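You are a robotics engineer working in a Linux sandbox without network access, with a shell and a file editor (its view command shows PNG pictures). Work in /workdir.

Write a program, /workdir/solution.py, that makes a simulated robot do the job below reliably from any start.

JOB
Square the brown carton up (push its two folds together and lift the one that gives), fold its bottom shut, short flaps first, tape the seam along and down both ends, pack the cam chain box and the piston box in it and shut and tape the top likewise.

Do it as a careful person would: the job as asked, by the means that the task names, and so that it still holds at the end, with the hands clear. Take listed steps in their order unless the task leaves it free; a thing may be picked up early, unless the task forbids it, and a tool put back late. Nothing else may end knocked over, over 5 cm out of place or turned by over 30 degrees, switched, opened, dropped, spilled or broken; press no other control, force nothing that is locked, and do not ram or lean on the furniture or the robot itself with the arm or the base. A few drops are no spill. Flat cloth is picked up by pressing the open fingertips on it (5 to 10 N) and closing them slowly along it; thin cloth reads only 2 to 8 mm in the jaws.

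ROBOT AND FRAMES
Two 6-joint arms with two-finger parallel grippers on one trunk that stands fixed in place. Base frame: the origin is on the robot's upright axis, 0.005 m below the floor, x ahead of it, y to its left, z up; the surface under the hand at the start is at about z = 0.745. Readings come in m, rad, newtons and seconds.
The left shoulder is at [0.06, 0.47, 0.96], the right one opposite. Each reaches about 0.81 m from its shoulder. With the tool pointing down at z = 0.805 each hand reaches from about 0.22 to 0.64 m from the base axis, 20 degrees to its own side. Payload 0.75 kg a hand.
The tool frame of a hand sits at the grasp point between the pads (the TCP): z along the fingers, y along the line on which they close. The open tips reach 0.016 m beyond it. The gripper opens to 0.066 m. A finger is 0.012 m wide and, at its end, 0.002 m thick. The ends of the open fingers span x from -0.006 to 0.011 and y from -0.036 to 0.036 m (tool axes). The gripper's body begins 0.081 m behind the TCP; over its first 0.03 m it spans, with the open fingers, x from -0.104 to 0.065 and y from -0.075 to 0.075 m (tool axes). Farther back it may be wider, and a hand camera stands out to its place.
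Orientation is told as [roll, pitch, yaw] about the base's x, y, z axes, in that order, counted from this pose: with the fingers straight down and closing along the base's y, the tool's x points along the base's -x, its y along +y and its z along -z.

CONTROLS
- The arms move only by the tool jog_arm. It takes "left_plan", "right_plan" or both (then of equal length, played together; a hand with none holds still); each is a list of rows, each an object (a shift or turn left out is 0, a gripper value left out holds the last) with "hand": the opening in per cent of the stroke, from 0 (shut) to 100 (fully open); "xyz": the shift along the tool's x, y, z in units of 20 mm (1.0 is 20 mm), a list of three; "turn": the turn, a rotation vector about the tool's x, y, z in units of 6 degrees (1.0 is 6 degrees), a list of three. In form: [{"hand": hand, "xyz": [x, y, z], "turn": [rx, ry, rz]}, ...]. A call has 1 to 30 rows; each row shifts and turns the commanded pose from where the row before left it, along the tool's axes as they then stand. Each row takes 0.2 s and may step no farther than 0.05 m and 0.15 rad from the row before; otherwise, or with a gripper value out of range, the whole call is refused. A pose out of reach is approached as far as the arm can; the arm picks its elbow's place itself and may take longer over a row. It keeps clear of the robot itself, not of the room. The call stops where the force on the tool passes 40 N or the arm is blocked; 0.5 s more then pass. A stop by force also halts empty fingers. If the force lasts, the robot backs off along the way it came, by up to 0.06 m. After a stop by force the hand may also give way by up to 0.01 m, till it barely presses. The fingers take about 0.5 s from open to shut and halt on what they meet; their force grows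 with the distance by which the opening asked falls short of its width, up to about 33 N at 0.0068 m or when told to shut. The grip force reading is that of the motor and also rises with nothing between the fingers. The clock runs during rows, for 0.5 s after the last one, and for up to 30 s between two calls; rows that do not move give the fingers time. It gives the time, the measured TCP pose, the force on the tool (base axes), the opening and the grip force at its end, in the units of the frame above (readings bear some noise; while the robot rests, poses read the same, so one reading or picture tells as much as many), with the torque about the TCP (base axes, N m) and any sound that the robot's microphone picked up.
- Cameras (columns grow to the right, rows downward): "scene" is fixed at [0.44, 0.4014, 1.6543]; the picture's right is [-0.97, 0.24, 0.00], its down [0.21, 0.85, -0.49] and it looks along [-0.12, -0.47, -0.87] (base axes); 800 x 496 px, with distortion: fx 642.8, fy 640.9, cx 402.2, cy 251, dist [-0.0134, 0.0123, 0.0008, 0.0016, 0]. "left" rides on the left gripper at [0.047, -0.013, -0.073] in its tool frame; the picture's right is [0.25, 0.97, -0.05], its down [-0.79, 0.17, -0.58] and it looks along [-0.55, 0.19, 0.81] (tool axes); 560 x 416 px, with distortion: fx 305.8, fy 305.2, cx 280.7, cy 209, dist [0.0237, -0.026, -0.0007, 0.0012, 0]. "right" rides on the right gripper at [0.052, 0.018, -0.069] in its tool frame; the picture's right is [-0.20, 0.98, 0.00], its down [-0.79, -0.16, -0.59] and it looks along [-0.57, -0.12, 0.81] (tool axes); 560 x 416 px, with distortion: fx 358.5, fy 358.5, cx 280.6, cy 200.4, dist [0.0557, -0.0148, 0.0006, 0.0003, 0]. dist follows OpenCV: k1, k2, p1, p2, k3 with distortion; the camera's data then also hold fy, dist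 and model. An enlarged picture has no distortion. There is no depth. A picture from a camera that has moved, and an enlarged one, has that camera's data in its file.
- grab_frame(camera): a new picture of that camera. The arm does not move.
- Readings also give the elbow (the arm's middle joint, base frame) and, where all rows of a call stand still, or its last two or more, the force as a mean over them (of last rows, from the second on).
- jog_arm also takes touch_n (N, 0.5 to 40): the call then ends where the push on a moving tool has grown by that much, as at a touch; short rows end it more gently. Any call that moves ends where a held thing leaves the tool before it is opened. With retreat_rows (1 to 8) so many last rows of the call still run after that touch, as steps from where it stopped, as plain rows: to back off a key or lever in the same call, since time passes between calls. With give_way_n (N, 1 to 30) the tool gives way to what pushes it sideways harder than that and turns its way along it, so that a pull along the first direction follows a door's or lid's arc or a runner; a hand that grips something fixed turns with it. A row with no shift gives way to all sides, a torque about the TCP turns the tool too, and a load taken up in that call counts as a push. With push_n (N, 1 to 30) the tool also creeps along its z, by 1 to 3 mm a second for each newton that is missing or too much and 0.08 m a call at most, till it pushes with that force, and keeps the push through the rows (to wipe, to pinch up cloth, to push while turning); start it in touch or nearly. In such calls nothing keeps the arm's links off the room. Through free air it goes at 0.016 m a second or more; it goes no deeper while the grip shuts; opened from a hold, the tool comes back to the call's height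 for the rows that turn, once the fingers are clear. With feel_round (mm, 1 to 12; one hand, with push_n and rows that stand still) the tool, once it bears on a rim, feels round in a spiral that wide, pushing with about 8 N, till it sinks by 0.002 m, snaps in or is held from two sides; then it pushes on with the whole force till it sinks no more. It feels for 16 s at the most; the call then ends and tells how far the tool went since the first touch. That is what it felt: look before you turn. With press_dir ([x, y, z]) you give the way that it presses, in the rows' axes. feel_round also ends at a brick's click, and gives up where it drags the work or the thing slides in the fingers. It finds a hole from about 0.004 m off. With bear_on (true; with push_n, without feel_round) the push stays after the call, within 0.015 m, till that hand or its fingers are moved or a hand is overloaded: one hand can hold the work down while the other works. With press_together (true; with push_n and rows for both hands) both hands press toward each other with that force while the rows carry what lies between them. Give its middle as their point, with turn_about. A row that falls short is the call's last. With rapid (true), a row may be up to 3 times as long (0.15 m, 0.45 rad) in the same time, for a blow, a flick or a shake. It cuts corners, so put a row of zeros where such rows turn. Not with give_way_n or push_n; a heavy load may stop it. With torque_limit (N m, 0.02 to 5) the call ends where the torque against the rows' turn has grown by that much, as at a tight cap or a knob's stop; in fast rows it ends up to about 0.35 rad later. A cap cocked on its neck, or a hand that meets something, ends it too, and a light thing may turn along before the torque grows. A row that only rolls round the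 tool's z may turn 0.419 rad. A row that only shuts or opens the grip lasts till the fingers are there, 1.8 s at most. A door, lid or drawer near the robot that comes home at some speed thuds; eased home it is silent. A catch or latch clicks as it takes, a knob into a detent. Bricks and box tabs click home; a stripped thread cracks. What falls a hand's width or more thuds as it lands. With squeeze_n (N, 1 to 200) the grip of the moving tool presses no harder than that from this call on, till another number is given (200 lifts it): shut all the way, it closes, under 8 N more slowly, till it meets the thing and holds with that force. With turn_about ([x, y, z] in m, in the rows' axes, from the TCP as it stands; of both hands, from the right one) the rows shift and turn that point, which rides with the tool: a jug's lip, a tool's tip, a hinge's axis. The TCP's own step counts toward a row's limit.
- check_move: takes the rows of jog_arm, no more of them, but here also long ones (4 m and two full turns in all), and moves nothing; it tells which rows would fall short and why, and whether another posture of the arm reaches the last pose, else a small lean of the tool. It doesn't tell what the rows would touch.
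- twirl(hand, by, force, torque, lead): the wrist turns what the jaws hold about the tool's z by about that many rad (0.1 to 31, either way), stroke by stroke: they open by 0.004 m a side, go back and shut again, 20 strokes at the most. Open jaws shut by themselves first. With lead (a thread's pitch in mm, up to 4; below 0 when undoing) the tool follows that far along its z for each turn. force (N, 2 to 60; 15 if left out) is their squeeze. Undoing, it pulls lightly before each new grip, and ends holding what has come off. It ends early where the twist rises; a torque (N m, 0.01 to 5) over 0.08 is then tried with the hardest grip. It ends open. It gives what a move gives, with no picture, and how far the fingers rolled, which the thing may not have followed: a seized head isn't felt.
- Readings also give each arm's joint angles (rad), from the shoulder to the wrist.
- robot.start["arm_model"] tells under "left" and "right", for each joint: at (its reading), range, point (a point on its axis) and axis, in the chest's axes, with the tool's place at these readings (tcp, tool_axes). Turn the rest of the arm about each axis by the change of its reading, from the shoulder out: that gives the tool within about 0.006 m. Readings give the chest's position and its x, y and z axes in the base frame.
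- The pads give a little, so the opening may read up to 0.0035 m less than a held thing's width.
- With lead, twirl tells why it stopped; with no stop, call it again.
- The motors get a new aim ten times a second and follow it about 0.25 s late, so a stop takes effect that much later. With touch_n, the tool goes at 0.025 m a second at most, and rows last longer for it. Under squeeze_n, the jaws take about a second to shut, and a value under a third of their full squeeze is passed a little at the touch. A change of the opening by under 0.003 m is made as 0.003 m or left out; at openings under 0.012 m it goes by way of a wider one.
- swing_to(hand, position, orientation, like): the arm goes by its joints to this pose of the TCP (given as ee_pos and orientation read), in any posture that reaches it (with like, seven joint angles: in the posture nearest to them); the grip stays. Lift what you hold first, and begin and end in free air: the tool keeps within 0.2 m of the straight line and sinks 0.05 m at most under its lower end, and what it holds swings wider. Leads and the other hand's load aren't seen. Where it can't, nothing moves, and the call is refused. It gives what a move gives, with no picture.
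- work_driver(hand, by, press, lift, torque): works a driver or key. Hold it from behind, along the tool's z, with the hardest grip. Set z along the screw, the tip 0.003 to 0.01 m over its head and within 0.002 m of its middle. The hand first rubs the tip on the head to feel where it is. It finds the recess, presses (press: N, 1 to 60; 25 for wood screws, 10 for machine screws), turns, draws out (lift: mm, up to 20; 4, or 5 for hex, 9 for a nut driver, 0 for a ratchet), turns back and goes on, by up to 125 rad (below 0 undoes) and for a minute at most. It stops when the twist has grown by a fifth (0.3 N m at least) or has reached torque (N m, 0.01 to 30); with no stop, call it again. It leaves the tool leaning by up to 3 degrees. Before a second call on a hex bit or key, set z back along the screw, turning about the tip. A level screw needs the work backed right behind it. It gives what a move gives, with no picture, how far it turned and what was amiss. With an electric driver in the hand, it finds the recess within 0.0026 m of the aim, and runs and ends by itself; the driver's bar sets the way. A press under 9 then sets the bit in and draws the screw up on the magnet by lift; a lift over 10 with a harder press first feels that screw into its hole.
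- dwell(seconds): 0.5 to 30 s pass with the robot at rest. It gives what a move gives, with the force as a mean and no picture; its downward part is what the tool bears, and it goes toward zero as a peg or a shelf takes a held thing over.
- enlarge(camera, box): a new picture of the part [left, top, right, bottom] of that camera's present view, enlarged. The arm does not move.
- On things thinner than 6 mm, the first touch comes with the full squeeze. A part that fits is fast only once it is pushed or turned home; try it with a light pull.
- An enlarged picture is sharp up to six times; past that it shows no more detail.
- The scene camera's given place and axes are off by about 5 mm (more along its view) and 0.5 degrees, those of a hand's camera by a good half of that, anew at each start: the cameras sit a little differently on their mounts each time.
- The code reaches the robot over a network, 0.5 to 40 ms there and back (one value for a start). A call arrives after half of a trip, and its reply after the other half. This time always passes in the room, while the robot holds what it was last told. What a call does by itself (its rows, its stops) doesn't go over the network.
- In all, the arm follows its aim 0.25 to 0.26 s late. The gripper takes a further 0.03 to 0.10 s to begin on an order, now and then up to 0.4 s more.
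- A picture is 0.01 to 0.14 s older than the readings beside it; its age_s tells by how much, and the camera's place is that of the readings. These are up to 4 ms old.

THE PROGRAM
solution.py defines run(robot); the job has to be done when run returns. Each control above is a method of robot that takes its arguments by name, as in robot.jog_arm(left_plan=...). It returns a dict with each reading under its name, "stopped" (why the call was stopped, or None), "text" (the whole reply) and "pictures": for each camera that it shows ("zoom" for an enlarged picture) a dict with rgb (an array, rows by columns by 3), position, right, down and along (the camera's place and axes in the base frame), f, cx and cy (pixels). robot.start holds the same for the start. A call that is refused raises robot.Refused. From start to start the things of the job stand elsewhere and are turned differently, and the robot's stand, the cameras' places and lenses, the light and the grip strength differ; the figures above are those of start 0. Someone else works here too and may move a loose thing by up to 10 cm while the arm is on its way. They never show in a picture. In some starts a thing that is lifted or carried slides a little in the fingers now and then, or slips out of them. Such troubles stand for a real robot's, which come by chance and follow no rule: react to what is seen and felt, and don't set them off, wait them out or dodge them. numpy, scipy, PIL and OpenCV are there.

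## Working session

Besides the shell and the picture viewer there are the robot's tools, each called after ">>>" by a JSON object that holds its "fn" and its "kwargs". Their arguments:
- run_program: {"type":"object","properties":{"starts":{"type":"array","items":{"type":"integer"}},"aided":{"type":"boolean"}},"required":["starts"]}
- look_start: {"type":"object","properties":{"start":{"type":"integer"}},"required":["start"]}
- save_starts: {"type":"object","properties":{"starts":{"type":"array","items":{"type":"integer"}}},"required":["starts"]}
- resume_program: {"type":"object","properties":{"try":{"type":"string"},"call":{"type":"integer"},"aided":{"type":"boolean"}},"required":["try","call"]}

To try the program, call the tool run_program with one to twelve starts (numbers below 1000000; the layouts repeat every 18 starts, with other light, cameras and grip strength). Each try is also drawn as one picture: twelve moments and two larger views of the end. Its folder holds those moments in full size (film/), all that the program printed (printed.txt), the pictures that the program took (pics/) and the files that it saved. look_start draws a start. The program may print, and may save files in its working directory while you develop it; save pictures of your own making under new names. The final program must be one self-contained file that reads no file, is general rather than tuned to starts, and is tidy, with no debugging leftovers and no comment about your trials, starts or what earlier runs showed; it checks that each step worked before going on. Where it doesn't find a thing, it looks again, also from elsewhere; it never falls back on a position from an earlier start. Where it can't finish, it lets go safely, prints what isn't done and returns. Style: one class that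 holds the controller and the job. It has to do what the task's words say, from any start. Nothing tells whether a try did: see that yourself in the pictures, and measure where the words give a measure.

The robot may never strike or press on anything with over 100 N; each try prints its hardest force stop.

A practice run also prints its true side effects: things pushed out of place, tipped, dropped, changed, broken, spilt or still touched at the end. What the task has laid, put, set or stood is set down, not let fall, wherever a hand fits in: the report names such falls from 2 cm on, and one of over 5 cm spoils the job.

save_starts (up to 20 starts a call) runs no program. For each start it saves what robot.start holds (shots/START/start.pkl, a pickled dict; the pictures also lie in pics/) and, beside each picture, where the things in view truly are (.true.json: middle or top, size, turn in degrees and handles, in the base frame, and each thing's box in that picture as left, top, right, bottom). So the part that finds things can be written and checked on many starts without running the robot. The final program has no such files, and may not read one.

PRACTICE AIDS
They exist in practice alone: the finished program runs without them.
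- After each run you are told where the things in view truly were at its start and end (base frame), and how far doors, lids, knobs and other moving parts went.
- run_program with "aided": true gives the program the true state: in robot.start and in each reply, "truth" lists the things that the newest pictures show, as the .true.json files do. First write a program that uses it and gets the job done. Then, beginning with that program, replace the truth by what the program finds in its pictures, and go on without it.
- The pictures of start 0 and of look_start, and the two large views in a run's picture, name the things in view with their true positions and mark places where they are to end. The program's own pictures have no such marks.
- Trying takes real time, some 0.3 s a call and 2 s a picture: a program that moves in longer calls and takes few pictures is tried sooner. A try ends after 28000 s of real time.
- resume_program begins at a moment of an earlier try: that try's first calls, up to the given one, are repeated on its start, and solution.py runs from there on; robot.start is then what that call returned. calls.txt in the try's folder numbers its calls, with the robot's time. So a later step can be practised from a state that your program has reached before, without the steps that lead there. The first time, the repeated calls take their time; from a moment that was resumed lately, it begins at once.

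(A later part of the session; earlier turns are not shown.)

```bash
cd /workdir && cat parts/30_job.py
```

```text
    # ------------------------------------------------------------------------------ the boxes
    def box_grasp(self, name, leans):
        """The left hand's way down to a box, leaning along it by the first of these angles that reaches, or None."""
        middle, rotation, half = self.blocks[name]
        tcp = level(middle) + (self.table + half[2] + 0.009) * Z
        outward = rotation[:, 0] * np.sign(rotation[:, 0] @ (tcp - SHOULDER["left"]))
        for lean, along in itertools.product(leans, (outward, -outward)):
            grasp = tcp, frame(toward(-Z, along, lean), -along)
            way = [shifted(grasp, -0.09 * grasp[1][:, 2]), grasp]
            if self.entries("left", way):
                return way
        return None

    def pick_box(self, name, leans):
        way = self.box_grasp(name, leans)
        self.travel("left", way, grip=100)
        self.move_to("left", way[1])
        self.grip("left", 0, squeeze=10)
        half = self.blocks.pop(name)[2]
        self.held["left"] = np.array([[x, 0, 0.009, norm(half[1:])] for x in (-0.03, 0, 0.03)])
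        self.move_to("left", way[0])
        return half

    def release_box(self):
        self.grip("left", 100)
        self.held["left"] = np.zeros((0, 4))

    def park_boxes(self):
        """Sets the boxes aside, out of the room that the carton and the hands need."""
        for name, ahead in (("piston box", 0.155), ("cam chain box", 0.07)):
            half = self.pick_box(name, (18, 30, 42))
            lean = np.arccos(-self.aim("left")[1][2, 2]) / DEG
            block = vec(self.bench_x + ahead, 0.24, self.table + half[2]), rot(-90 * DEG * Z), half
            down = block[0] + 0.009 * Z, frame(toward(-Z, -Y, lean), Y)
            self.travel("left", [shifted(down, 0.1 * Z), down])
            self.move_to("left", down, step=0.012)
            self.release_box()
            self.blocks[name] = block
            self.move_by("left", 0.1 * Z)

    def pack(self, name, lean):
        """Lays a box along one side of the carton's floor, clear of where the short flaps swing.

        The gripper's body is nearly as wide as the carton, so it stays in the middle and the hand leans.
        """
        half = self.pick_box(name, (18,))
        rotation = rot(lean * DEG * self.u) @ frame(toward(-Z, self.u, 18), -self.u)
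        height = 0.008 + (half[2] + 0.009) * np.cos(lean * DEG) + half[1] * abs(np.sin(lean * DEG))
        down = level(self.middle) + 0.0955 * (rotation[:, 2] @ self.v) * self.v + (self.table + height) * Z, rotation
        way = [(down[0] + 0.21 * Z - 0.02 * self.u, rot(-22 * DEG * self.v) @ rotation), shifted(down, 0.06 * Z - 0.005 * self.u), down]
        self.travel("left", way)
        self.move_to("left", *way[1:], step=0.01)
        self.release_box()
        self.move_to("left", *way[1::-1], step=0.012)

    # ------------------------------------------------------------------------------ squaring up
    def drag_flat(self):
        """Slides the flat carton under both hands' fingertips to where both can reach its folds."""
        target = vec(self.bench_x, 0.01, self.table)
        turn = wrap(-90 * DEG - heading(self.u))
        presses = {"left": -0.095 * self.u - 0.04 * self.v + 0.006 * Z, "right": 0.17 * self.u + 0.012 * Z}
        ways = {}
        for hand, press in presses.items():
            points = [self.middle + (target - self.middle) * t + rot(Z * turn * t * t) @ press for t in np.linspace(0, 1, 7)]
            points = [points[0] + 0.07 * Z, *points, points[-1] + 0.07 * Z]
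            outward = unit(level(points[0] - SHOULDER[hand]))
            for lean in (15, 30, 45, 55):
                ways[hand] = [tip_at(point, frame(toward(-Z, outward, lean), -outward)) for point in points]
                if self.entries(hand, ways[hand]):
                    break
            self.travel(hand, ways[hand], grip=0)
        self.move({hand: way[1:2] for hand, way in ways.items()}, step=0.008)
        self.press_down(HANDS, 0.004)
        deeper = {hand: self.aim(hand)[0] - ways[hand][1][0] for hand in HANDS}
        self.move({hand: [shifted(pose, deeper[hand]) for pose in ways[hand][2:]] for hand in HANDS}, step=0.008)
        self.place_carton(target, -Y, "flat")

    def open_folds(self):
        """Pushes the two folds together and lifts the right one along its arc till the walls stand upright."""
        floor, u, v = self.middle, self.u, self.v
        rotation = {hand: frame(toward(-Z, SIDE[hand] * u, 45), -v) for hand in HANDS}

        def left_fold(gap, height):
            return tip_at(floor - (LONG_WALL / 2 + gap) * u + height * Z, rotation["left"])

        def right_fold(angle, push):
            diagonal = LONG_WALL * u + SHORT_WALL * toward(u, Z, angle)
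            return tip_at(floor - LONG_WALL / 2 * u + diagonal - push * unit(diagonal) + 0.005 * Z, rotation["right"])

        beside = {"left": left_fold(0.018, 0.0035), "right": right_fold(2, -0.02)}
        self.travel("left", [shifted(beside["left"], 0.07 * Z), beside["left"]], grip=0)
        self.travel("right", [shifted(beside["right"], 0.07 * Z), beside["right"], right_fold(90, 0.01)], grip=0)
        self.move({hand: [shifted(beside[hand], 0.01 * (Z - SIDE[hand] * u))] for hand in HANDS}, step=0.01)
        self.move({"left": [beside["left"], left_fold(-0.005, 0.0035)], "right": [beside["right"], right_fold(2, 0)]}, step=0.004)
        push = 0.006
        for angle in (2, 2, 3, 4, 5, 7, 10, 14, 20, 30):  # pushes hard, but short of the arms' force stop
            self.move_to("right", right_fold(angle, push), step=0.004)
            spare = 28 - max(map(self.force, HANDS))
            push = min(push + np.clip(spare / 2000, -0.004, 0.005), np.interp(angle, (10, 30), (0.028, 0.015)))
        self.move_to("right", *[right_fold(angle, 0.01) for angle in (45, 60, 75, 90)], step=0.008)
        self.place_carton(floor + HALF_WIDTH * Z, u, "lying")

    def set_creases(self):
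        """Leans the walls well past upright, so that they do not spring back flat."""
        floor, u, v = self.middle - HALF_WIDTH * Z, self.u, self.v

        def on_top(angle, press):
            return tip_at(floor - 0.06 * u + SHORT_WALL * toward(u, Z, angle) + (0.007 - press) * Z, frame(toward(-Z, u, 37), -v))

        self.move_by("left", 0.05 * Z - 0.04 * u)
        self.travel("left", [on_top(94, -0.04), on_top(94, 0), on_top(130, 0)])
        self.move_to("left", on_top(94, 0.005), step=0.008)
        self.move_by("right", -0.06 * self.aim("right")[1][:, 2], step=0.01)
        self.move_to("left", *[on_top(angle, 0.004) for angle in (105, 115, 123, 130)], step=0.008)
        self.dwell(3)
        self.move_to("left", *[on_top(angle, 0.003) for angle in (123, 115, 105, 92)], step=0.008)
        self.move_by("left", 0.05 * Z, step=0.008)

    # ------------------------------------------------------------------------------ turning the carton
    def work_place(self):
        """Where the carton is shut, and its heading: askew, so that each hand has a side and an end to itself."""
        return vec(self.bench_x, np.interp(self.bench_x, BENCH_X, (-0.088, -0.072)), 0), np.interp(self.bench_x, BENCH_X, (-50.5, -47)) * DEG

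    def turn_place(self):
        return vec(self.bench_x + 0.015, 0, 0), -90 * DEG

    def clamp_and_move(self, clamp, stations, force):
        """Takes the carton's ends between the open hands, which squares it, goes through the stations and lets go.

        clamp(hand, station) gives the pose in which the hand touches its end and the way that it presses.
        """
        ways = {}
        for hand in ("right", "left"):
            touches = [clamp(hand, station) for station in stations]
            (first, inward), (last, back) = touches[0], touches[-1]
            ways[hand] = [shifted(first, 0.03 * Z - 0.035 * inward), shifted(first, -0.02 * inward), first,
                          *[pressing(hand, pose, force * direction) for pose, direction in touches],
                          last, shifted(last, -0.012 * back), shifted(last, 0.045 * Z - 0.035 * back)]
            self.travel(hand, ways[hand], grip=100)
        self.move({hand: way[1:4] for hand, way in ways.items()}, step=0.005)
        self.move({hand: way[4:-3] for hand, way in ways.items()}, step=0.008, turn=0.08)
        self.move({hand: way[-3:] for hand, way in ways.items()}, step=0.006)

    def shift_carton(self, place, yaw):
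        """Slides the carton to this place and heading, with two opposite corners caught between the open fingers."""

        def clamp(hand, station):
            share, lift = station
            axes = rot(Z * (heading(self.u) + share * wrap(yaw - heading(self.u))))
            inward, aside = SIDE[hand] * axes[:, 0], SIDE[hand] * axes[:, 1]
            corner = self.middle + share * level(place - self.middle) - HALF_LENGTH * inward + HALF_WIDTH * aside
            rotation = frame(toward(toward(inward, aside, -25), -Z, 36), -Z)
            return tip_at(corner + 0.011 * inward - 0.028 * aside + (0.03 + lift) * Z, rotation), toward(inward, aside, -25)

        self.clamp_and_move(clamp, [(0, 0), *[(share, 0.006) for share in np.linspace(0, 1, 7)], (1, 0)], force=4)
        self.place_carton(level(place) + self.middle[2] * Z, rot(Z * yaw) @ X)

    def quarter_turn(self, posture):
        """Rolls the carton about its length between the open hands: what faced the robot comes to face up."""
        rolls = (0, 90) if posture == "lying" else (-90, 0)  # the hands are level when the carton stands
        held = {"bottom up": vec(0, 0, 0.008), "lying": vec(0, -0.008, -0.01), "top up": vec(0, -0.028, 0.008)}[posture]
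        axes, end = rot(Z * heading(self.u)), self.turn_place()[0] + (self.table + MIDDLE_HEIGHT[posture]) * Z

        def clamp(hand, station):
            share, lifted = station
            point = self.middle + share * (end - self.middle) + axes @ rot(-X * share * 90 * DEG) @ held
            point = level(point) + (self.table + 0.2) * Z if lifted else point
            inward, roll = SIDE[hand] * self.u, np.interp(share, (0, 1), rolls)
            return tip_at(point - inward * HALF_LENGTH, rot(-self.u * roll * DEG) @ frame(toward(inward, -Z, 6), -Z)), inward

        self.clamp_and_move(clamp, [(0, False), *[(share, True) for share in np.linspace(0, 1, 10)], (1, False)], force=8)
        self.place_carton(end, self.u, posture)

    # ------------------------------------------------------------------------------ flaps
    def on_flap(self, inward, hinge, angle, radius, rotation):
        """The pose with the fingertips on the outside of a flap that is folded by this angle."""
        return tip_at(self.middle + hinge + radius * toward(Z, inward, angle) + 0.003 * toward(-inward, Z, angle), rotation)

    def on_lid(self, along, across, height, rotation):
        return tip_at(self.middle + along * self.u + across * self.v + (HALF_HEIGHT + height) * Z, rotation)

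    def fold_short_flaps(self):
        """Folds both at once, so that the pushes cancel, and far past level, since card springs back."""

        def push(hand, angle, radius=0.05):
            inward = SIDE[hand] * self.u
            rotation = frame(toward(inward, -Z, np.interp(angle, (0, 150), (60, 78))), -self.u)
            return self.on_flap(inward, 0.047 * Z - 0.1215 * inward, angle, radius, rotation)

        ways = {hand: [push(hand, -30, 0.06)] + [push(hand, angle) for angle in np.linspace(0, 150, 12)] for hand in HANDS}
        for hand in HANDS:
            self.travel(hand, ways[hand], grip=100)
        self.move(ways, step=0.007)
        self.dwell(25)
        self.move({hand: way[-2:5:-1] + [shifted(way[6], 0.07 * Z), shifted(way[6], 0.1 * Z + 0.06 * level(SHOULDER[hand] - self.middle))]
                   for hand, way in ways.items()}, step=0.01)

    def fold_long_flaps(self):
        """Folds both at once and leaves the left hand holding them down, a finger on each."""
        u, v = self.u, self.v
        rotation = {"left": frame(0.45 * u - 0.5 * v - 0.75 * Z, -Z), "right": frame(toward(v, -Z, 38), -Z)}
        along = {"left": -0.01, "right": 0.005}
        ways = {hand: [self.on_flap(-SIDE[hand] * v, 0.05 * Z + SIDE[hand] * 0.087 * v + along[hand] * u, angle, 0.06, rotation[hand])
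                       for angle in (-35, *np.linspace(-10, 91, 8))] for hand in HANDS}
        self.travel("left", ways["left"], grip=0)
        self.travel("right", ways["right"], grip=100)
        self.move(ways, step=0.007)
        self.dwell(25)
        astride = frame(toward(-Z, toward(u, -v, 25), 45), -Z)
        self.move_to("left", *ways["left"][-2:3:-1], step=0.01)
        self.move_to("left", self.on_lid(-0.085, 0.04, 0.09, astride))
        self.move_to("left", self.on_lid(-0.085, 0.015, 0.075, astride), grip=100, step=0.005)
        self.move_to("left", self.on_lid(-0.085, 0, 0.03, astride), self.on_lid(-0.085, 0, -0.018, astride), step=0.006)
        self.move_by("right", 0.05 * Z - 0.03 * v + 0.02 * u)
        self.shut.add(self.posture)
        self.place_carton(self.middle, u)

    # ------------------------------------------------------------------------------ tape
    def gun_rotation(self, ahead, lean):
        """The hand's rotation with the gun nose down, its handle leaning so many degrees ahead."""
        return frame(np.cross(Z, ahead), toward(-Z, -ahead, lean)) @ self.gun_in_hand[1].T

    def take_gun(self):
        """Takes the gun by its handle and stands it up on its nose; lifted level it would turn in the jaws."""
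        middle, axes, _ = self.blocks["gun"]
        tcp = middle + axes @ GUN_GRIP
        aside = unit(level(tcp - SHOULDER["right"])) * (8 * DEG + self.offset["right"][3])  # spares the forearm's stop
        grasp = tcp, rot(aside) @ axes @ GUN_IN_TOOL
        inside = (rot(Y * (aside @ axes[:, 1])) @ GUN_IN_TOOL).T
        self.gun_in_hand = -inside @ GUN_GRIP, inside
        toe = inside @ (GUN_TOE - GUN_GRIP)
        pivot = level(tcp + grasp[1] @ toe) + (self.table + 0.002) * Z
        upright = pivot, self.gun_rotation(rot(Z * 130 * DEG) @ unit(level(pivot - SHOULDER["right"])), 35)
        way = [grasp] + [(pivot - rotation @ toe, rotation) for _, rotation in between(grasp, upright, 10)]
        self.travel("right", [shifted(grasp, 0.08 * Z), *way], grip=80, wrist=-1)
        self.move_to("right", grasp)
        self.grip("right", 0)
        self.gun_way = way
        self.gun_home = self.blocks.pop("gun")
        self.move_to("right", *way[1:])
        self.load["right"] = 0.26, inside @ (0.02 * X - GUN_GRIP)
        cover = [(ROLL, 0.06), (ROLLER, 0.03), (vec(0.09, -0.03, 0), 0.035), (GUN_GRIP - 0.05 * X, 0.025), (GUN_GRIP - 0.09 * X, 0.025)]
        self.held["right"] = np.array([[*inside @ (place - GUN_GRIP), radius] for place, radius in cover])
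        self.move_by("right", 0.08 * Z)

    def put_gun_back(self):
        way = self.gun_way[::-1]
        self.travel("right", [shifted(way[0], 0.08 * Z), *way], wrist=-1)
        self.move_to("right", way[0], step=0.01)
        self.load["right"], self.held["right"] = (0, np.zeros(3)), np.zeros((0, 4))
        self.move_to("right", *way[1:])
        self.grip("right", 80)
        self.gun_way, self.blocks["gun"] = None, self.gun_home
        self.move_by("right", 0.08 * Z)

    def rolling(self, along, down, facing, lean, force=0, gap=0):
        """The pose with the gun's roller pressing with this force on the carton's outline along the seam.

        The point lies so far along u from the middle and down from the lid. The surface there faces so many
        degrees from up toward -u, the way that the gun goes.
        """
        normal = toward(Z, -self.u, facing)
        roller = self.middle + along * self.u + (HALF_HEIGHT - down) * Z + (ROLLER_RADIUS + gap) * normal
        rotation = self.gun_rotation(-self.u, lean)
        if facing > 0:  # the arm is at its longest here, and must not stretch more if the gun has swerved in the jaws
            rotation = rotation @ rot(-Y * 0.6 * max(self.gun_in_hand[1][2, 0], 0))
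        if facing == 90 and lean > 50:  # low down, the gun is banked to lift the gripper clear of the deck
            rotation = rot(-self.u * np.interp(self.middle[2], (0.783, 0.82), (11, 0)) * DEG) @ rotation
        point = self.gun_in_hand[0] + self.gun_in_hand[1] @ ROLLER
        return pressing("right", (roller - rotation @ point, rotation), -force * normal, point)

    def stick(self, along, down, facing, lean, force):
        """Dabs the roller on, ever harder, till the tape is heard to stick. Gives the force that it took.

        On the ends the dab slants downward, since friction then helps the grip.
        """
        sunk, slant = (0.005, 0.006) if facing else (0, 0)
        for push in np.arange(force, 8, 0.5):
            self.sounds = ""
            self.move_to("right", self.rolling(along, down - sunk - slant, facing, lean, gap=0.006),
                         self.rolling(along, down - sunk, facing, lean, push), step=0.004, turn=0.03)
            self.find_grip()
            position, rotation = self.pose("right")
            roller = position + rotation @ (self.gun_in_hand[0] + self.gun_in_hand[1] @ ROLLER)
            if facing:
                self.move_to("right", self.rolling(along, down - sunk, facing, lean, gap=0.008), step=0.006)
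                sunk += 0.6 * (self.middle[2] + HALF_HEIGHT - roller[2] - down)
            if "rip" in self.sounds:
                return push
        raise RuntimeError("the tape does not stick")

    def roll_on(self, *places):
        """Rolls the tape on along the lid; it is heard with every 2 cm."""
        for along in places:
            self.sounds = ""
            self.move_to("right", self.rolling(along, 0, 0, 8, 5), step=0.004)
            if "rip" not in self.sounds:
                self.stick(along, 0, 0, 8, 5.5)

    def tape_seam(self):
        """Runs the tape up the far end, along the seam and down the near end, and cuts it there."""
        u, v, end, rolling = self.u, self.v, HALF_LENGTH, self.rolling
        # On the ends the gun lies as flat as the room allows: the grip can then press it hardest.
        far, near = np.interp(self.bench_x, BENCH_X, (-40, -56)), np.interp(self.middle[2], (0.783, 0.83), (64, 73))
        self.travel("right", [rolling(end, 0, -60, -30, gap=0.04), rolling(end, 0.04, -90, far, gap=0.012), rolling(0, 0, 0, 0),
                              rolling(-end, 0.04, 90, near, gap=0.012)], wrist=-1)
        self.find_grip()
        self.move_to("right", rolling(end, 0.025, -90, far, gap=0.015), step=0.012)
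        self.stick(end, 0.015, -90, far, self.stick(end, 0.043, -90, far, 3))
        self.move_to("right", rolling(end, 0, -55, -28, gap=0.012), rolling(end, 0, -20, 0, gap=0.014), step=0.008)
        self.find_grip()
        self.stick(end - 0.012, 0, 0, 8, 5)
        self.roll_on(0.078, 0.044, 0.012)
        beside = frame(0.55 * u - 0.55 * v - 0.63 * Z, -Z)
        self.move_by("left", 0.05 * Z)
        self.move_to("left", shifted(self.aim("left"), 0.11 * v - 0.02 * u), self.on_lid(-0.04, 0.12, 0.035, beside), grip=0)
        self.roll_on(-0.022, -0.055)
        self.move_to("left", self.on_lid(0.04, 0.066, 0.025, beside))
        self.move_to("left", self.on_lid(0.04, 0.066, -0.018, beside), step=0.006)
        self.roll_on(-0.085, 0.009 - end)
        self.move_to("right", rolling(0.01 - end, 0, 0, 10, gap=0.006), rolling(-end, 0, 30, 35, gap=0.014),
                     rolling(-end, 0, 60, near - 4, gap=0.014), step=0.008)
        self.find_grip()
        self.stick(-end, 0.043, 90, near, self.stick(-end, 0.015, 90, near, 3))
        self.move_to("right", rolling(-end, 0.03, 90, 42, gap=0.008), step=0.008, turn=0.05)
        for lean in range(39, 23, -3):
            self.find_grip()
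            self.move_to("right", rolling(-end, 0.038, 90, lean, 3), step=0.004, turn=0.03)
            if "snap" in self.sounds:
                break
        self.move_to("right", rolling(-end, 0.035, 90, lean, gap=0.025), rolling(-end, 0, 70, 30, gap=0.06), step=0.008)
        self.move_by("left", 0.05 * Z)
```

```bash
cd /workdir && cat dev.py && cat dry.py && cat full.py && cat ed.py && cat build.sh
```

```text
"""Dev subclass: truth, logs, resume."""
import sys,os,glob,pickle,traceback,copy,time
from final import *
import final
np.set_printoptions(precision=4,suppress=True,linewidth=200)
A=vec; D=DEG
OFF={14:{'left':A(5.8,0,-3.2,-5.1,-4.7,-14.7),'right':A(17.4,.1,-4.9,-52.5,-4.4,-25.4)},
     5:{'left':A(17.7,-5.8,-.6,-39.5,7.2,-33.8),'right':A(10.6,-4.4,-5.6,-32.6,14.3,-3.1)},
     12:{'left':A(-10,19,-4,27.3,8.8,-34.9),'right':A(16.4,15.4,-.3,-60.1,14.5,-13.2)}}
fm=lambda v,n=0:'('+' '.join(f'{x:.{n}f}' for x in v)+')'
def loadall(f):
    f=open(f,'rb'); o=[]
    while True:
        try: o.append(pickle.load(f))
        except EOFError: return o
def true_carton(TT):
    L,Rr=TT['brown carton left wall'],TT['brown carton right wall']; l,r=A(*L['centre']),A(*Rr['centre'])
    return (l+r)/2,unit(r-l),-unit(A(*L['axis'])),min(L['time'],Rr['time'])
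class Dev(CartonPacker):
    def __init__(s,robot):
        sys.stdout=open('log.txt','w',buffering=1); s.DRY='dry' in os.getcwd(); s.start=int(os.getcwd().split('start')[-1]); s.TT={}; s.n=0; s.low={}
        if robot.start['time_s']==0:
            super().__init__(robot); s.take_reply(dict(robot.start,text='')); s.fresh=True
        else:
            for d in sorted(glob.glob(f'/workdir/runs/*start{s.start}/marks.pkl'))[::-1]:
                m=[t for t in loadall(d) if abs(robot.start['time_s']-t['reply']['time_s'])<1.5 and max(abs(A(*robot.start[h+'_ee_pos'])-t['reply'][h+'_ee_pos']).max() for h in HANDS)<.006]
                if m: dry=s.DRY; super().__init__(robot); s.__dict__.update(m[-1]); s.DRY=dry; s.fresh=False; s.n=0; print('from',d.split('/')[-2]); break
            else: raise KeyError('no state')
        if s.DRY: robot.c=s
    def take_reply(s,r):
        super().take_reply(r); s.note(r); s.snd+=''.join(l for l in r['text'].splitlines() if 'heard' in l)
        if s.DRY: s.sounds+='rip'
    def note(s,r):
        for t in r.get('truth',[]): s.TT[t['name']]=dict(t,time=s.reply['time_s'])
    def T(s,name):
        for n,t in s.TT.items():
            if n.endswith(name): return t
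    def mark(s,tag):
        s.dwell(.5); low=' '.join(f'{k}:{v*1e3:.0f}' for k,v in s.low.items() if v<.012); s.low={}
        pickle.dump({k:({a:b for a,b in v.items() if a!='pictures'} if k=='reply' else v) for k,v in s.__dict__.items() if k!='robot'},open('marks.pkl','ab'))
        print('MARK',tag,f"@{s.reply['time_s']}@",s.state(),low and 'LOW '+low)
    def state(s):
        if s.DRY or 'brown carton right wall' not in s.TT or 'brown carton left wall' not in s.TT: return ''
        now=s.reply['time_s']-.01; g=lambda n:(lambda t:f"{t['now']:.0f}"+'?'*(t['time']<now) if t else '-')(s.TT.get('brown carton '+n))
        m,u,t,tm=true_carton(s.TT)
        return f"w{g('left wall')} "+' '.join(k[0]+'['+' '.join(g(f'{n} {k} flap') for n in ('left','right','front','back'))+']' for k in ('bottom','top'))+f" {fm(m*1e3)}{heading(u)/D:.0f} t{fm(t,2)}"+'?'*(tm<now)
    def change(s):
        import re
        a=re.findall(r'w\S+|.\[.*?\]|t?\(.*?\)\S*',s.state().replace('?','').replace('-0 ','0 ').replace('-0]','0]').replace('-0.00','0.00')); o=[x for x in a if x not in getattr(s,'was',[])]; s.was=a; return ' '.join(o)
    def show(s,tag='',hands=HANDS):
        snd=s.snd.replace('heard:','').replace(' ','').replace('rip','r').replace(',',''); s.snd=''
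        if not s.DRY: print(' ',tag,' '.join(h[0]+fm(s.lag(h)@np.c_[s.u,s.v,Z]*1e3)+f'{s.force(h):.0f}N' for h in hands),s.change(),snd)
    prev={}; verbose=inmove=False; snd=''
    def play(s,paths,grip=None):
        for st in zip(*paths.values()):
            q=dict(s.goal,**dict(zip(paths,st)))
            for h in paths if s.DRY else ():
                dq=q[h]-s.prev.get(h,q[h]); s.prev[h]=q[h]; (tcp,R),pts,ax=chain(h,q[h]); G=weight_torque(h,q[h])+jacobian(h,q[h]).T@A(0,0,-9.81*s.load[h][0],0,0,0)
                tau=np.clip(dq/.001,-1,1)*(A(.4,1.3,1.25,.1,.3,.1)+.19*abs(G))*(1-.22*np.sign(dq*G)); k=f'{h[0]}.F'+'tm'[s.inmove]
                if dq[2]<0 or q[h][2]>1.3: s.low[k]=min(s.low.get(k,9),(40-norm(np.linalg.solve(np.hstack([np.cross(ax,pts[3]-pts),ax])[:3,:3],tau[:3])))/1e3)
                if s.inmove: s.low[h[0]+'.q5']=min(s.low.get(h[0]+'.q5',9),abs(q[h][4])/D/1e3)
                for k,g in zip([*s.blocks,'arm','fore','column'],s.clearances(h,q[h],s.arm_balls(OTHER[h],q[OTHER[h]]))):
                    if k not in ('carton','clutter'): k=h[0]+'.'+k.split()[0]; s.low[k]=min(s.low.get(k,9),g)
        super().play(paths,grip)
    def move(s,ways,**kw):
        s.inmove=True; super().move(ways,**kw); s.inmove=False
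        if s.verbose and not(isinstance(s,Fine) and list(ways)==['right'] and s.load['right'][0]):
            f=[f for f in traceback.extract_stack() if not f.name.startswith('move')][-1]; f.name[:4] in ('pick','park') or s.show(f'{f.lineno}',tuple(ways))
    def press_down(s,*a,**k):
        if not s.DRY: super().press_down(*a,**k)
    def travel(s,h,way,**kw):
        if s.DRY and not s.entries(h,way):
            for p in way[::1+len(way)//12]: sys.stderr.write(f"{fm(p[0]*1e3)} {norm(p[0]-.2*p[1][:,2]-SHOULDER[h]):.3f} {' '.join(fm(q[3:]/D) for q in inverse(h,p))}\n")
        def chk(t):
            if s.DRY and 'carton' in s.blocks: k=h[0]+'.carton'+t; s.low[k]=min(s.low.get(k,9),block_distance(s.arm_balls(h,s.goal[h]),s.blocks['carton']).min())
        chk('0'); super().travel(h,way,**kw); chk('1')
    def pic(s,cam,name,at=None,size=None):
        r=s.robot.grab_frame(camera=cam); c=r['pictures'][cam]; s.note(r)
        if at is not None:
            import lib
            u=lib.project(c,at); w=min(size*c['f']/((at-c['position'])@c['along'])/2,399); hh=w*.62; u=np.clip(u,[w,hh],[800-w,496-hh])
            c=s.robot.enlarge(camera=cam,box=[int(u[0]-w),int(u[1]-hh),int(u[0]+w),int(u[1]+hh)])['pictures']['zoom']
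        cv2.imwrite(f'v{s.n:02d}_{name}.png',c['rgb'][...,::-1]); s.n+=1
    def picc(s,n): s.pic('scene',n,s.middle,.5)
    done=()
    def steps(s,*names):
        names=[n if isinstance(n,tuple) else (n,) for n in names]
        if s.done: names=names[[i for i,n in enumerate(names) if n[0]==s.done[-1]][s.done.count(s.done[-1])-1]+1:]
        for n,*a in names:
            try: getattr(s,n)(*a)
            except RuntimeError as e:
                if s.DRY: raise
                print('FAIL',n,e,[f.lineno for f in traceback.extract_tb(e.__traceback__)][1:]); s.show(); s.pic('scene','fail'); s.pic('left','l'); s.pic('right','r'); return False
            if not n.startswith(('find','pic')): s.done+=(n,); s.mark(n)
        return True
class Aided(Dev):
    def block(s,t): return A(*t['centre']),rot(Z*t['yaw']*D),A(*t['size'])/2
    def survey(s,x=.38):
        s.offset={h:OFF.get(s.start,{h:np.zeros(6)})[h]*1e-3 for h in HANDS}; s.anchor()
        s.table=s.T('piston box')['foot_top_z'][0]; s.bench_x=x
        s.blocks['table']=A(.6,0,s.table-.05),np.eye(3),A(.5,1.2,.05)
        for n in (*BOXES,'gun','leaflet'):
            if s.T(n): s.blocks[n]=s.block(s.T(n))
        t=s.T('brown carton'); s.place_carton(A(*t['centre'][:2],s.table),rot(Z*t['yaw']*D)@X,'flat')
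    def find_carton(s,posture=None):
        posture=posture or s.posture; s.place_carton(s.middle,s.u,posture)
        if s.DRY: return
        m,u,t,_=true_carton(s.TT)
        if posture=='flat': u=np.cross(t,Z); m=level(A(*s.T('left wall')['centre'])+.035*u)+s.table*Z
        s.place_carton(m,unit(level(u)),posture)
    def find_box(s,n):
        if not s.DRY: s.blocks[n]=s.block(s.T(n))
    def find_gun(s): s.find_box('gun')
    def true_grasp(s):
        G=s.T('gun'); p,R=s.pose('right'); g=(A(*G['centre'])-p)@R; d=g-(A(*G['handles'][0])-p)@R; z=unit(np.cross(d,-Y)); x=rot(z*-np.arctan2(.0175,.094))@unit(d)
        return g,np.column_stack([x,np.cross(z,x),z])
    def find_grip(s):
        if s.DRY: return
        r=s.robot.grab_frame(camera='right'); s.note(r); s.gun_in_hand=s.true_grasp()
        pickle.dump(('grip',r['pictures']['right'],s.read_pose('right'),s.opening('right'),s.gun_in_hand),open('grips.pkl','ab'))
    def gun_state(s):
        G=s.T('gun'); p,R=s.pose('right'); c=A(*G['centre']); d=c-A(*G['handles'][0]); m,u,t,_=true_carton(s.TT); u=unit(level(u)); v=np.cross(Z,u)
        z=unit(np.cross(d,-R[:,1])); x=rot(z*-np.arctan2(.0175,.094))@unit(d); Rg=np.c_[x,np.cross(z,x),z]; r=c+Rg@ROLLER-m; dd=(c-A(*G['handles'][0]))@R
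        return f"{fm(A(r@u,r@v,r[2]-HALF_HEIGHT)*1e3)} b{np.arctan2(x@u,-x[2])/D:.0f} d{np.arctan2(-dd[1],np.hypot(dd[0],dd[2]))/D-10.5:.1f} x{((c-p)@R)[0]*1e3:.0f} s{np.arctan2(dd[2],dd[0])/D:.0f} T{A(*s.reply['right_ft_torque'])@R[:,2]:.2f} o{s.opening('right')*1e3:.1f}"
    def to_work(s): s.shift_carton(*s.work_place())
    def to_turn(s): s.shift_carton(*s.turn_place())
    def picn(s,n):
        s.travel('left',[s.on_lid(-.165,.0,-.02,frame(toward(s.u,-Z,60),-Z))],grip=100); s.pic('left',n)
        if not s.DRY: pickle.dump((s.robot.grab_frame(camera='left'),s.joints('left'),s.read_pose('left'),s.TT),open(n+'.pkl','wb'))
FC='find_carton'
SHUT=[FC,'fold_long_flaps',FC,'find_gun','take_gun','tape_seam','put_gun_back']
S_OPEN=['drag_flat',(FC,'flat'),'open_folds','set_creases']
S_BOT=[(FC,'lying'),('quarter_turn','bottom up'),FC,'fold_short_flaps',FC,'to_work',*SHUT,('picc','taped'),('picn','near')]
S_FLIP=[FC,'to_turn',FC,('quarter_turn','lying'),('picc','lying'),FC,('quarter_turn','top up'),FC,'to_work']
S_TOP=[FC,('pack','cam chain box',20),('pack','piston box',-16),('picc','packed'),FC,'fold_short_flaps',*SHUT,('picc','end'),('picn','near2')]
class Fine(Aided):
    """splits the moves of the stroke"""
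    chunk=30; pics=999; k=0
    def play(s,paths,grip=None):
        if s.DRY or not s.inmove or list(paths)!=['right'] or not any(f.name=='tape_seam' for f in traceback.extract_stack()): return super().play(paths,grip)
        P=paths['right']
        for i in range(0,len(P),s.chunk):
            super().play({'right':P[i:i+s.chunk]},grip); s.k+=1
            print('  ',s.k,s.gun_state(),end=''); s.show('',('right',))
            if s.k%s.pics==0: s.pic('scene',f'k{s.k}',s.middle+.07*Z,.5)
"""python3 dry.py RUN CALL | START : kinematic dry run of solution.py (reach, path and clearance only)."""
import sys,os,runpy,shutil
sys.path.insert(0,'/workdir'); os.system('/workdir/build.sh')
from dev import *
if len(sys.argv)>2:
    d=glob.glob(f'/workdir/runs/{sys.argv[1]}*')[0]; n=int(d.split('start')[-1])
    t=[float(l.split()[1]) for l in open(d+'/calls.txt') if l.split()[0]==sys.argv[2]][0]
    st=[x['reply'] for x in loadall(d+'/marks.pkl') if abs(x['reply']['time_s']-t)<.06][-1]
else: n=int(sys.argv[1]); st=None
S=pickle.load(open(f'/workdir/shots/{n%18}/start.pkl','rb'))
if st is None:
    from tab import truth
    st=dict(S,truth=list(truth(n%18).values()))
class Robot:
    Refused=KeyError; start=dict(st,pictures=S['pictures']); t=st['time_s']; op={h:st[h+'_opening'] for h in HANDS}
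    def __getattr__(s,name):
        def f(**kw):
            r=dict(st); s.t+=1; r['time_s']=s.t; r['stopped']=None; r['text']=''; c=s.c; r['pictures']=dict(S['pictures'])
            for h in HANDS:
                q=c.goal[h]-c.offset[h]; p,R=forward(h,q); r[h+'_ee_pos']=p.tolist(); r[h+'_orientation']=Rotation.from_matrix(R@TOOL_DOWN).as_euler('xyz').tolist()
                r[h+'_joint angles']=np.insert(q*JOINT_SIGN[h],2,0).tolist()
                for row in kw.get(h+'_plan',[]): s.op[h]=row.get('hand',s.op[h]/.00066)*.00066
                r[h+'_opening']=s.op[h]
            r['pictures']['zoom']=r['pictures'].get(kw.get('camera'))
            return r
        return f
w=f'/tmp/dry_start{n}'; shutil.rmtree(w,ignore_errors=True); os.makedirs(w); os.chdir(w); out=sys.stdout
try: runpy.run_path('/workdir/solution.py')['run'](Robot()); os.system("grep LOW log.txt | sed 's/@.*LOW//;s/MARK//' | tr '\n' ';'"); print('dry ok',file=out)
except Exception: print(''.join(l for l in traceback.format_exc().splitlines(True)[3:] if not l.startswith('    ')),file=out); os.system('tail -1 log.txt'); sys.exit(1)
import sys; sys.path.insert(0,'/workdir')
from dev import *
def run(robot):
    c=Aided(robot); c.verbose=True; x=float(os.environ.get('BX',.38))
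    c.steps(('survey',x),'park_boxes',*S_OPEN,*S_BOT,*S_FLIP,*S_TOP)
"""from ed import rep: exact, unique replacement in parts/*.py or dev.py"""
import glob,re
def rep(a,b,files=None):
    F=[f for f in files or glob.glob('/workdir/parts/*.py')+['/workdir/dev.py'] if a in open(f).read()]
    assert len(F)==1 and open(F[0]).read().count(a)==1,(F,a[:60])
    s=open(F[0]).read(); open(F[0],'w').write(s.replace(a,b))
def redef(name,text):
    """replace the def of that name (function or method) in parts by text"""
    for f in glob.glob('/workdir/parts/*.py'):
        s=open(f).read(); m=re.search(r'^( *)def '+name+r'\(.*\n(?:\n*\1 .*\n)*',s,re.M)
        if m: open(f,'w').write(s[:m.start()]+(text.strip('\n')+'\n' if text else '')+s[m.end()+(0 if text else 1 if m[1] else 2):]); return
    raise KeyError(name)
#!/bin/bash
cd /workdir; cat parts/*.py > final.py
```

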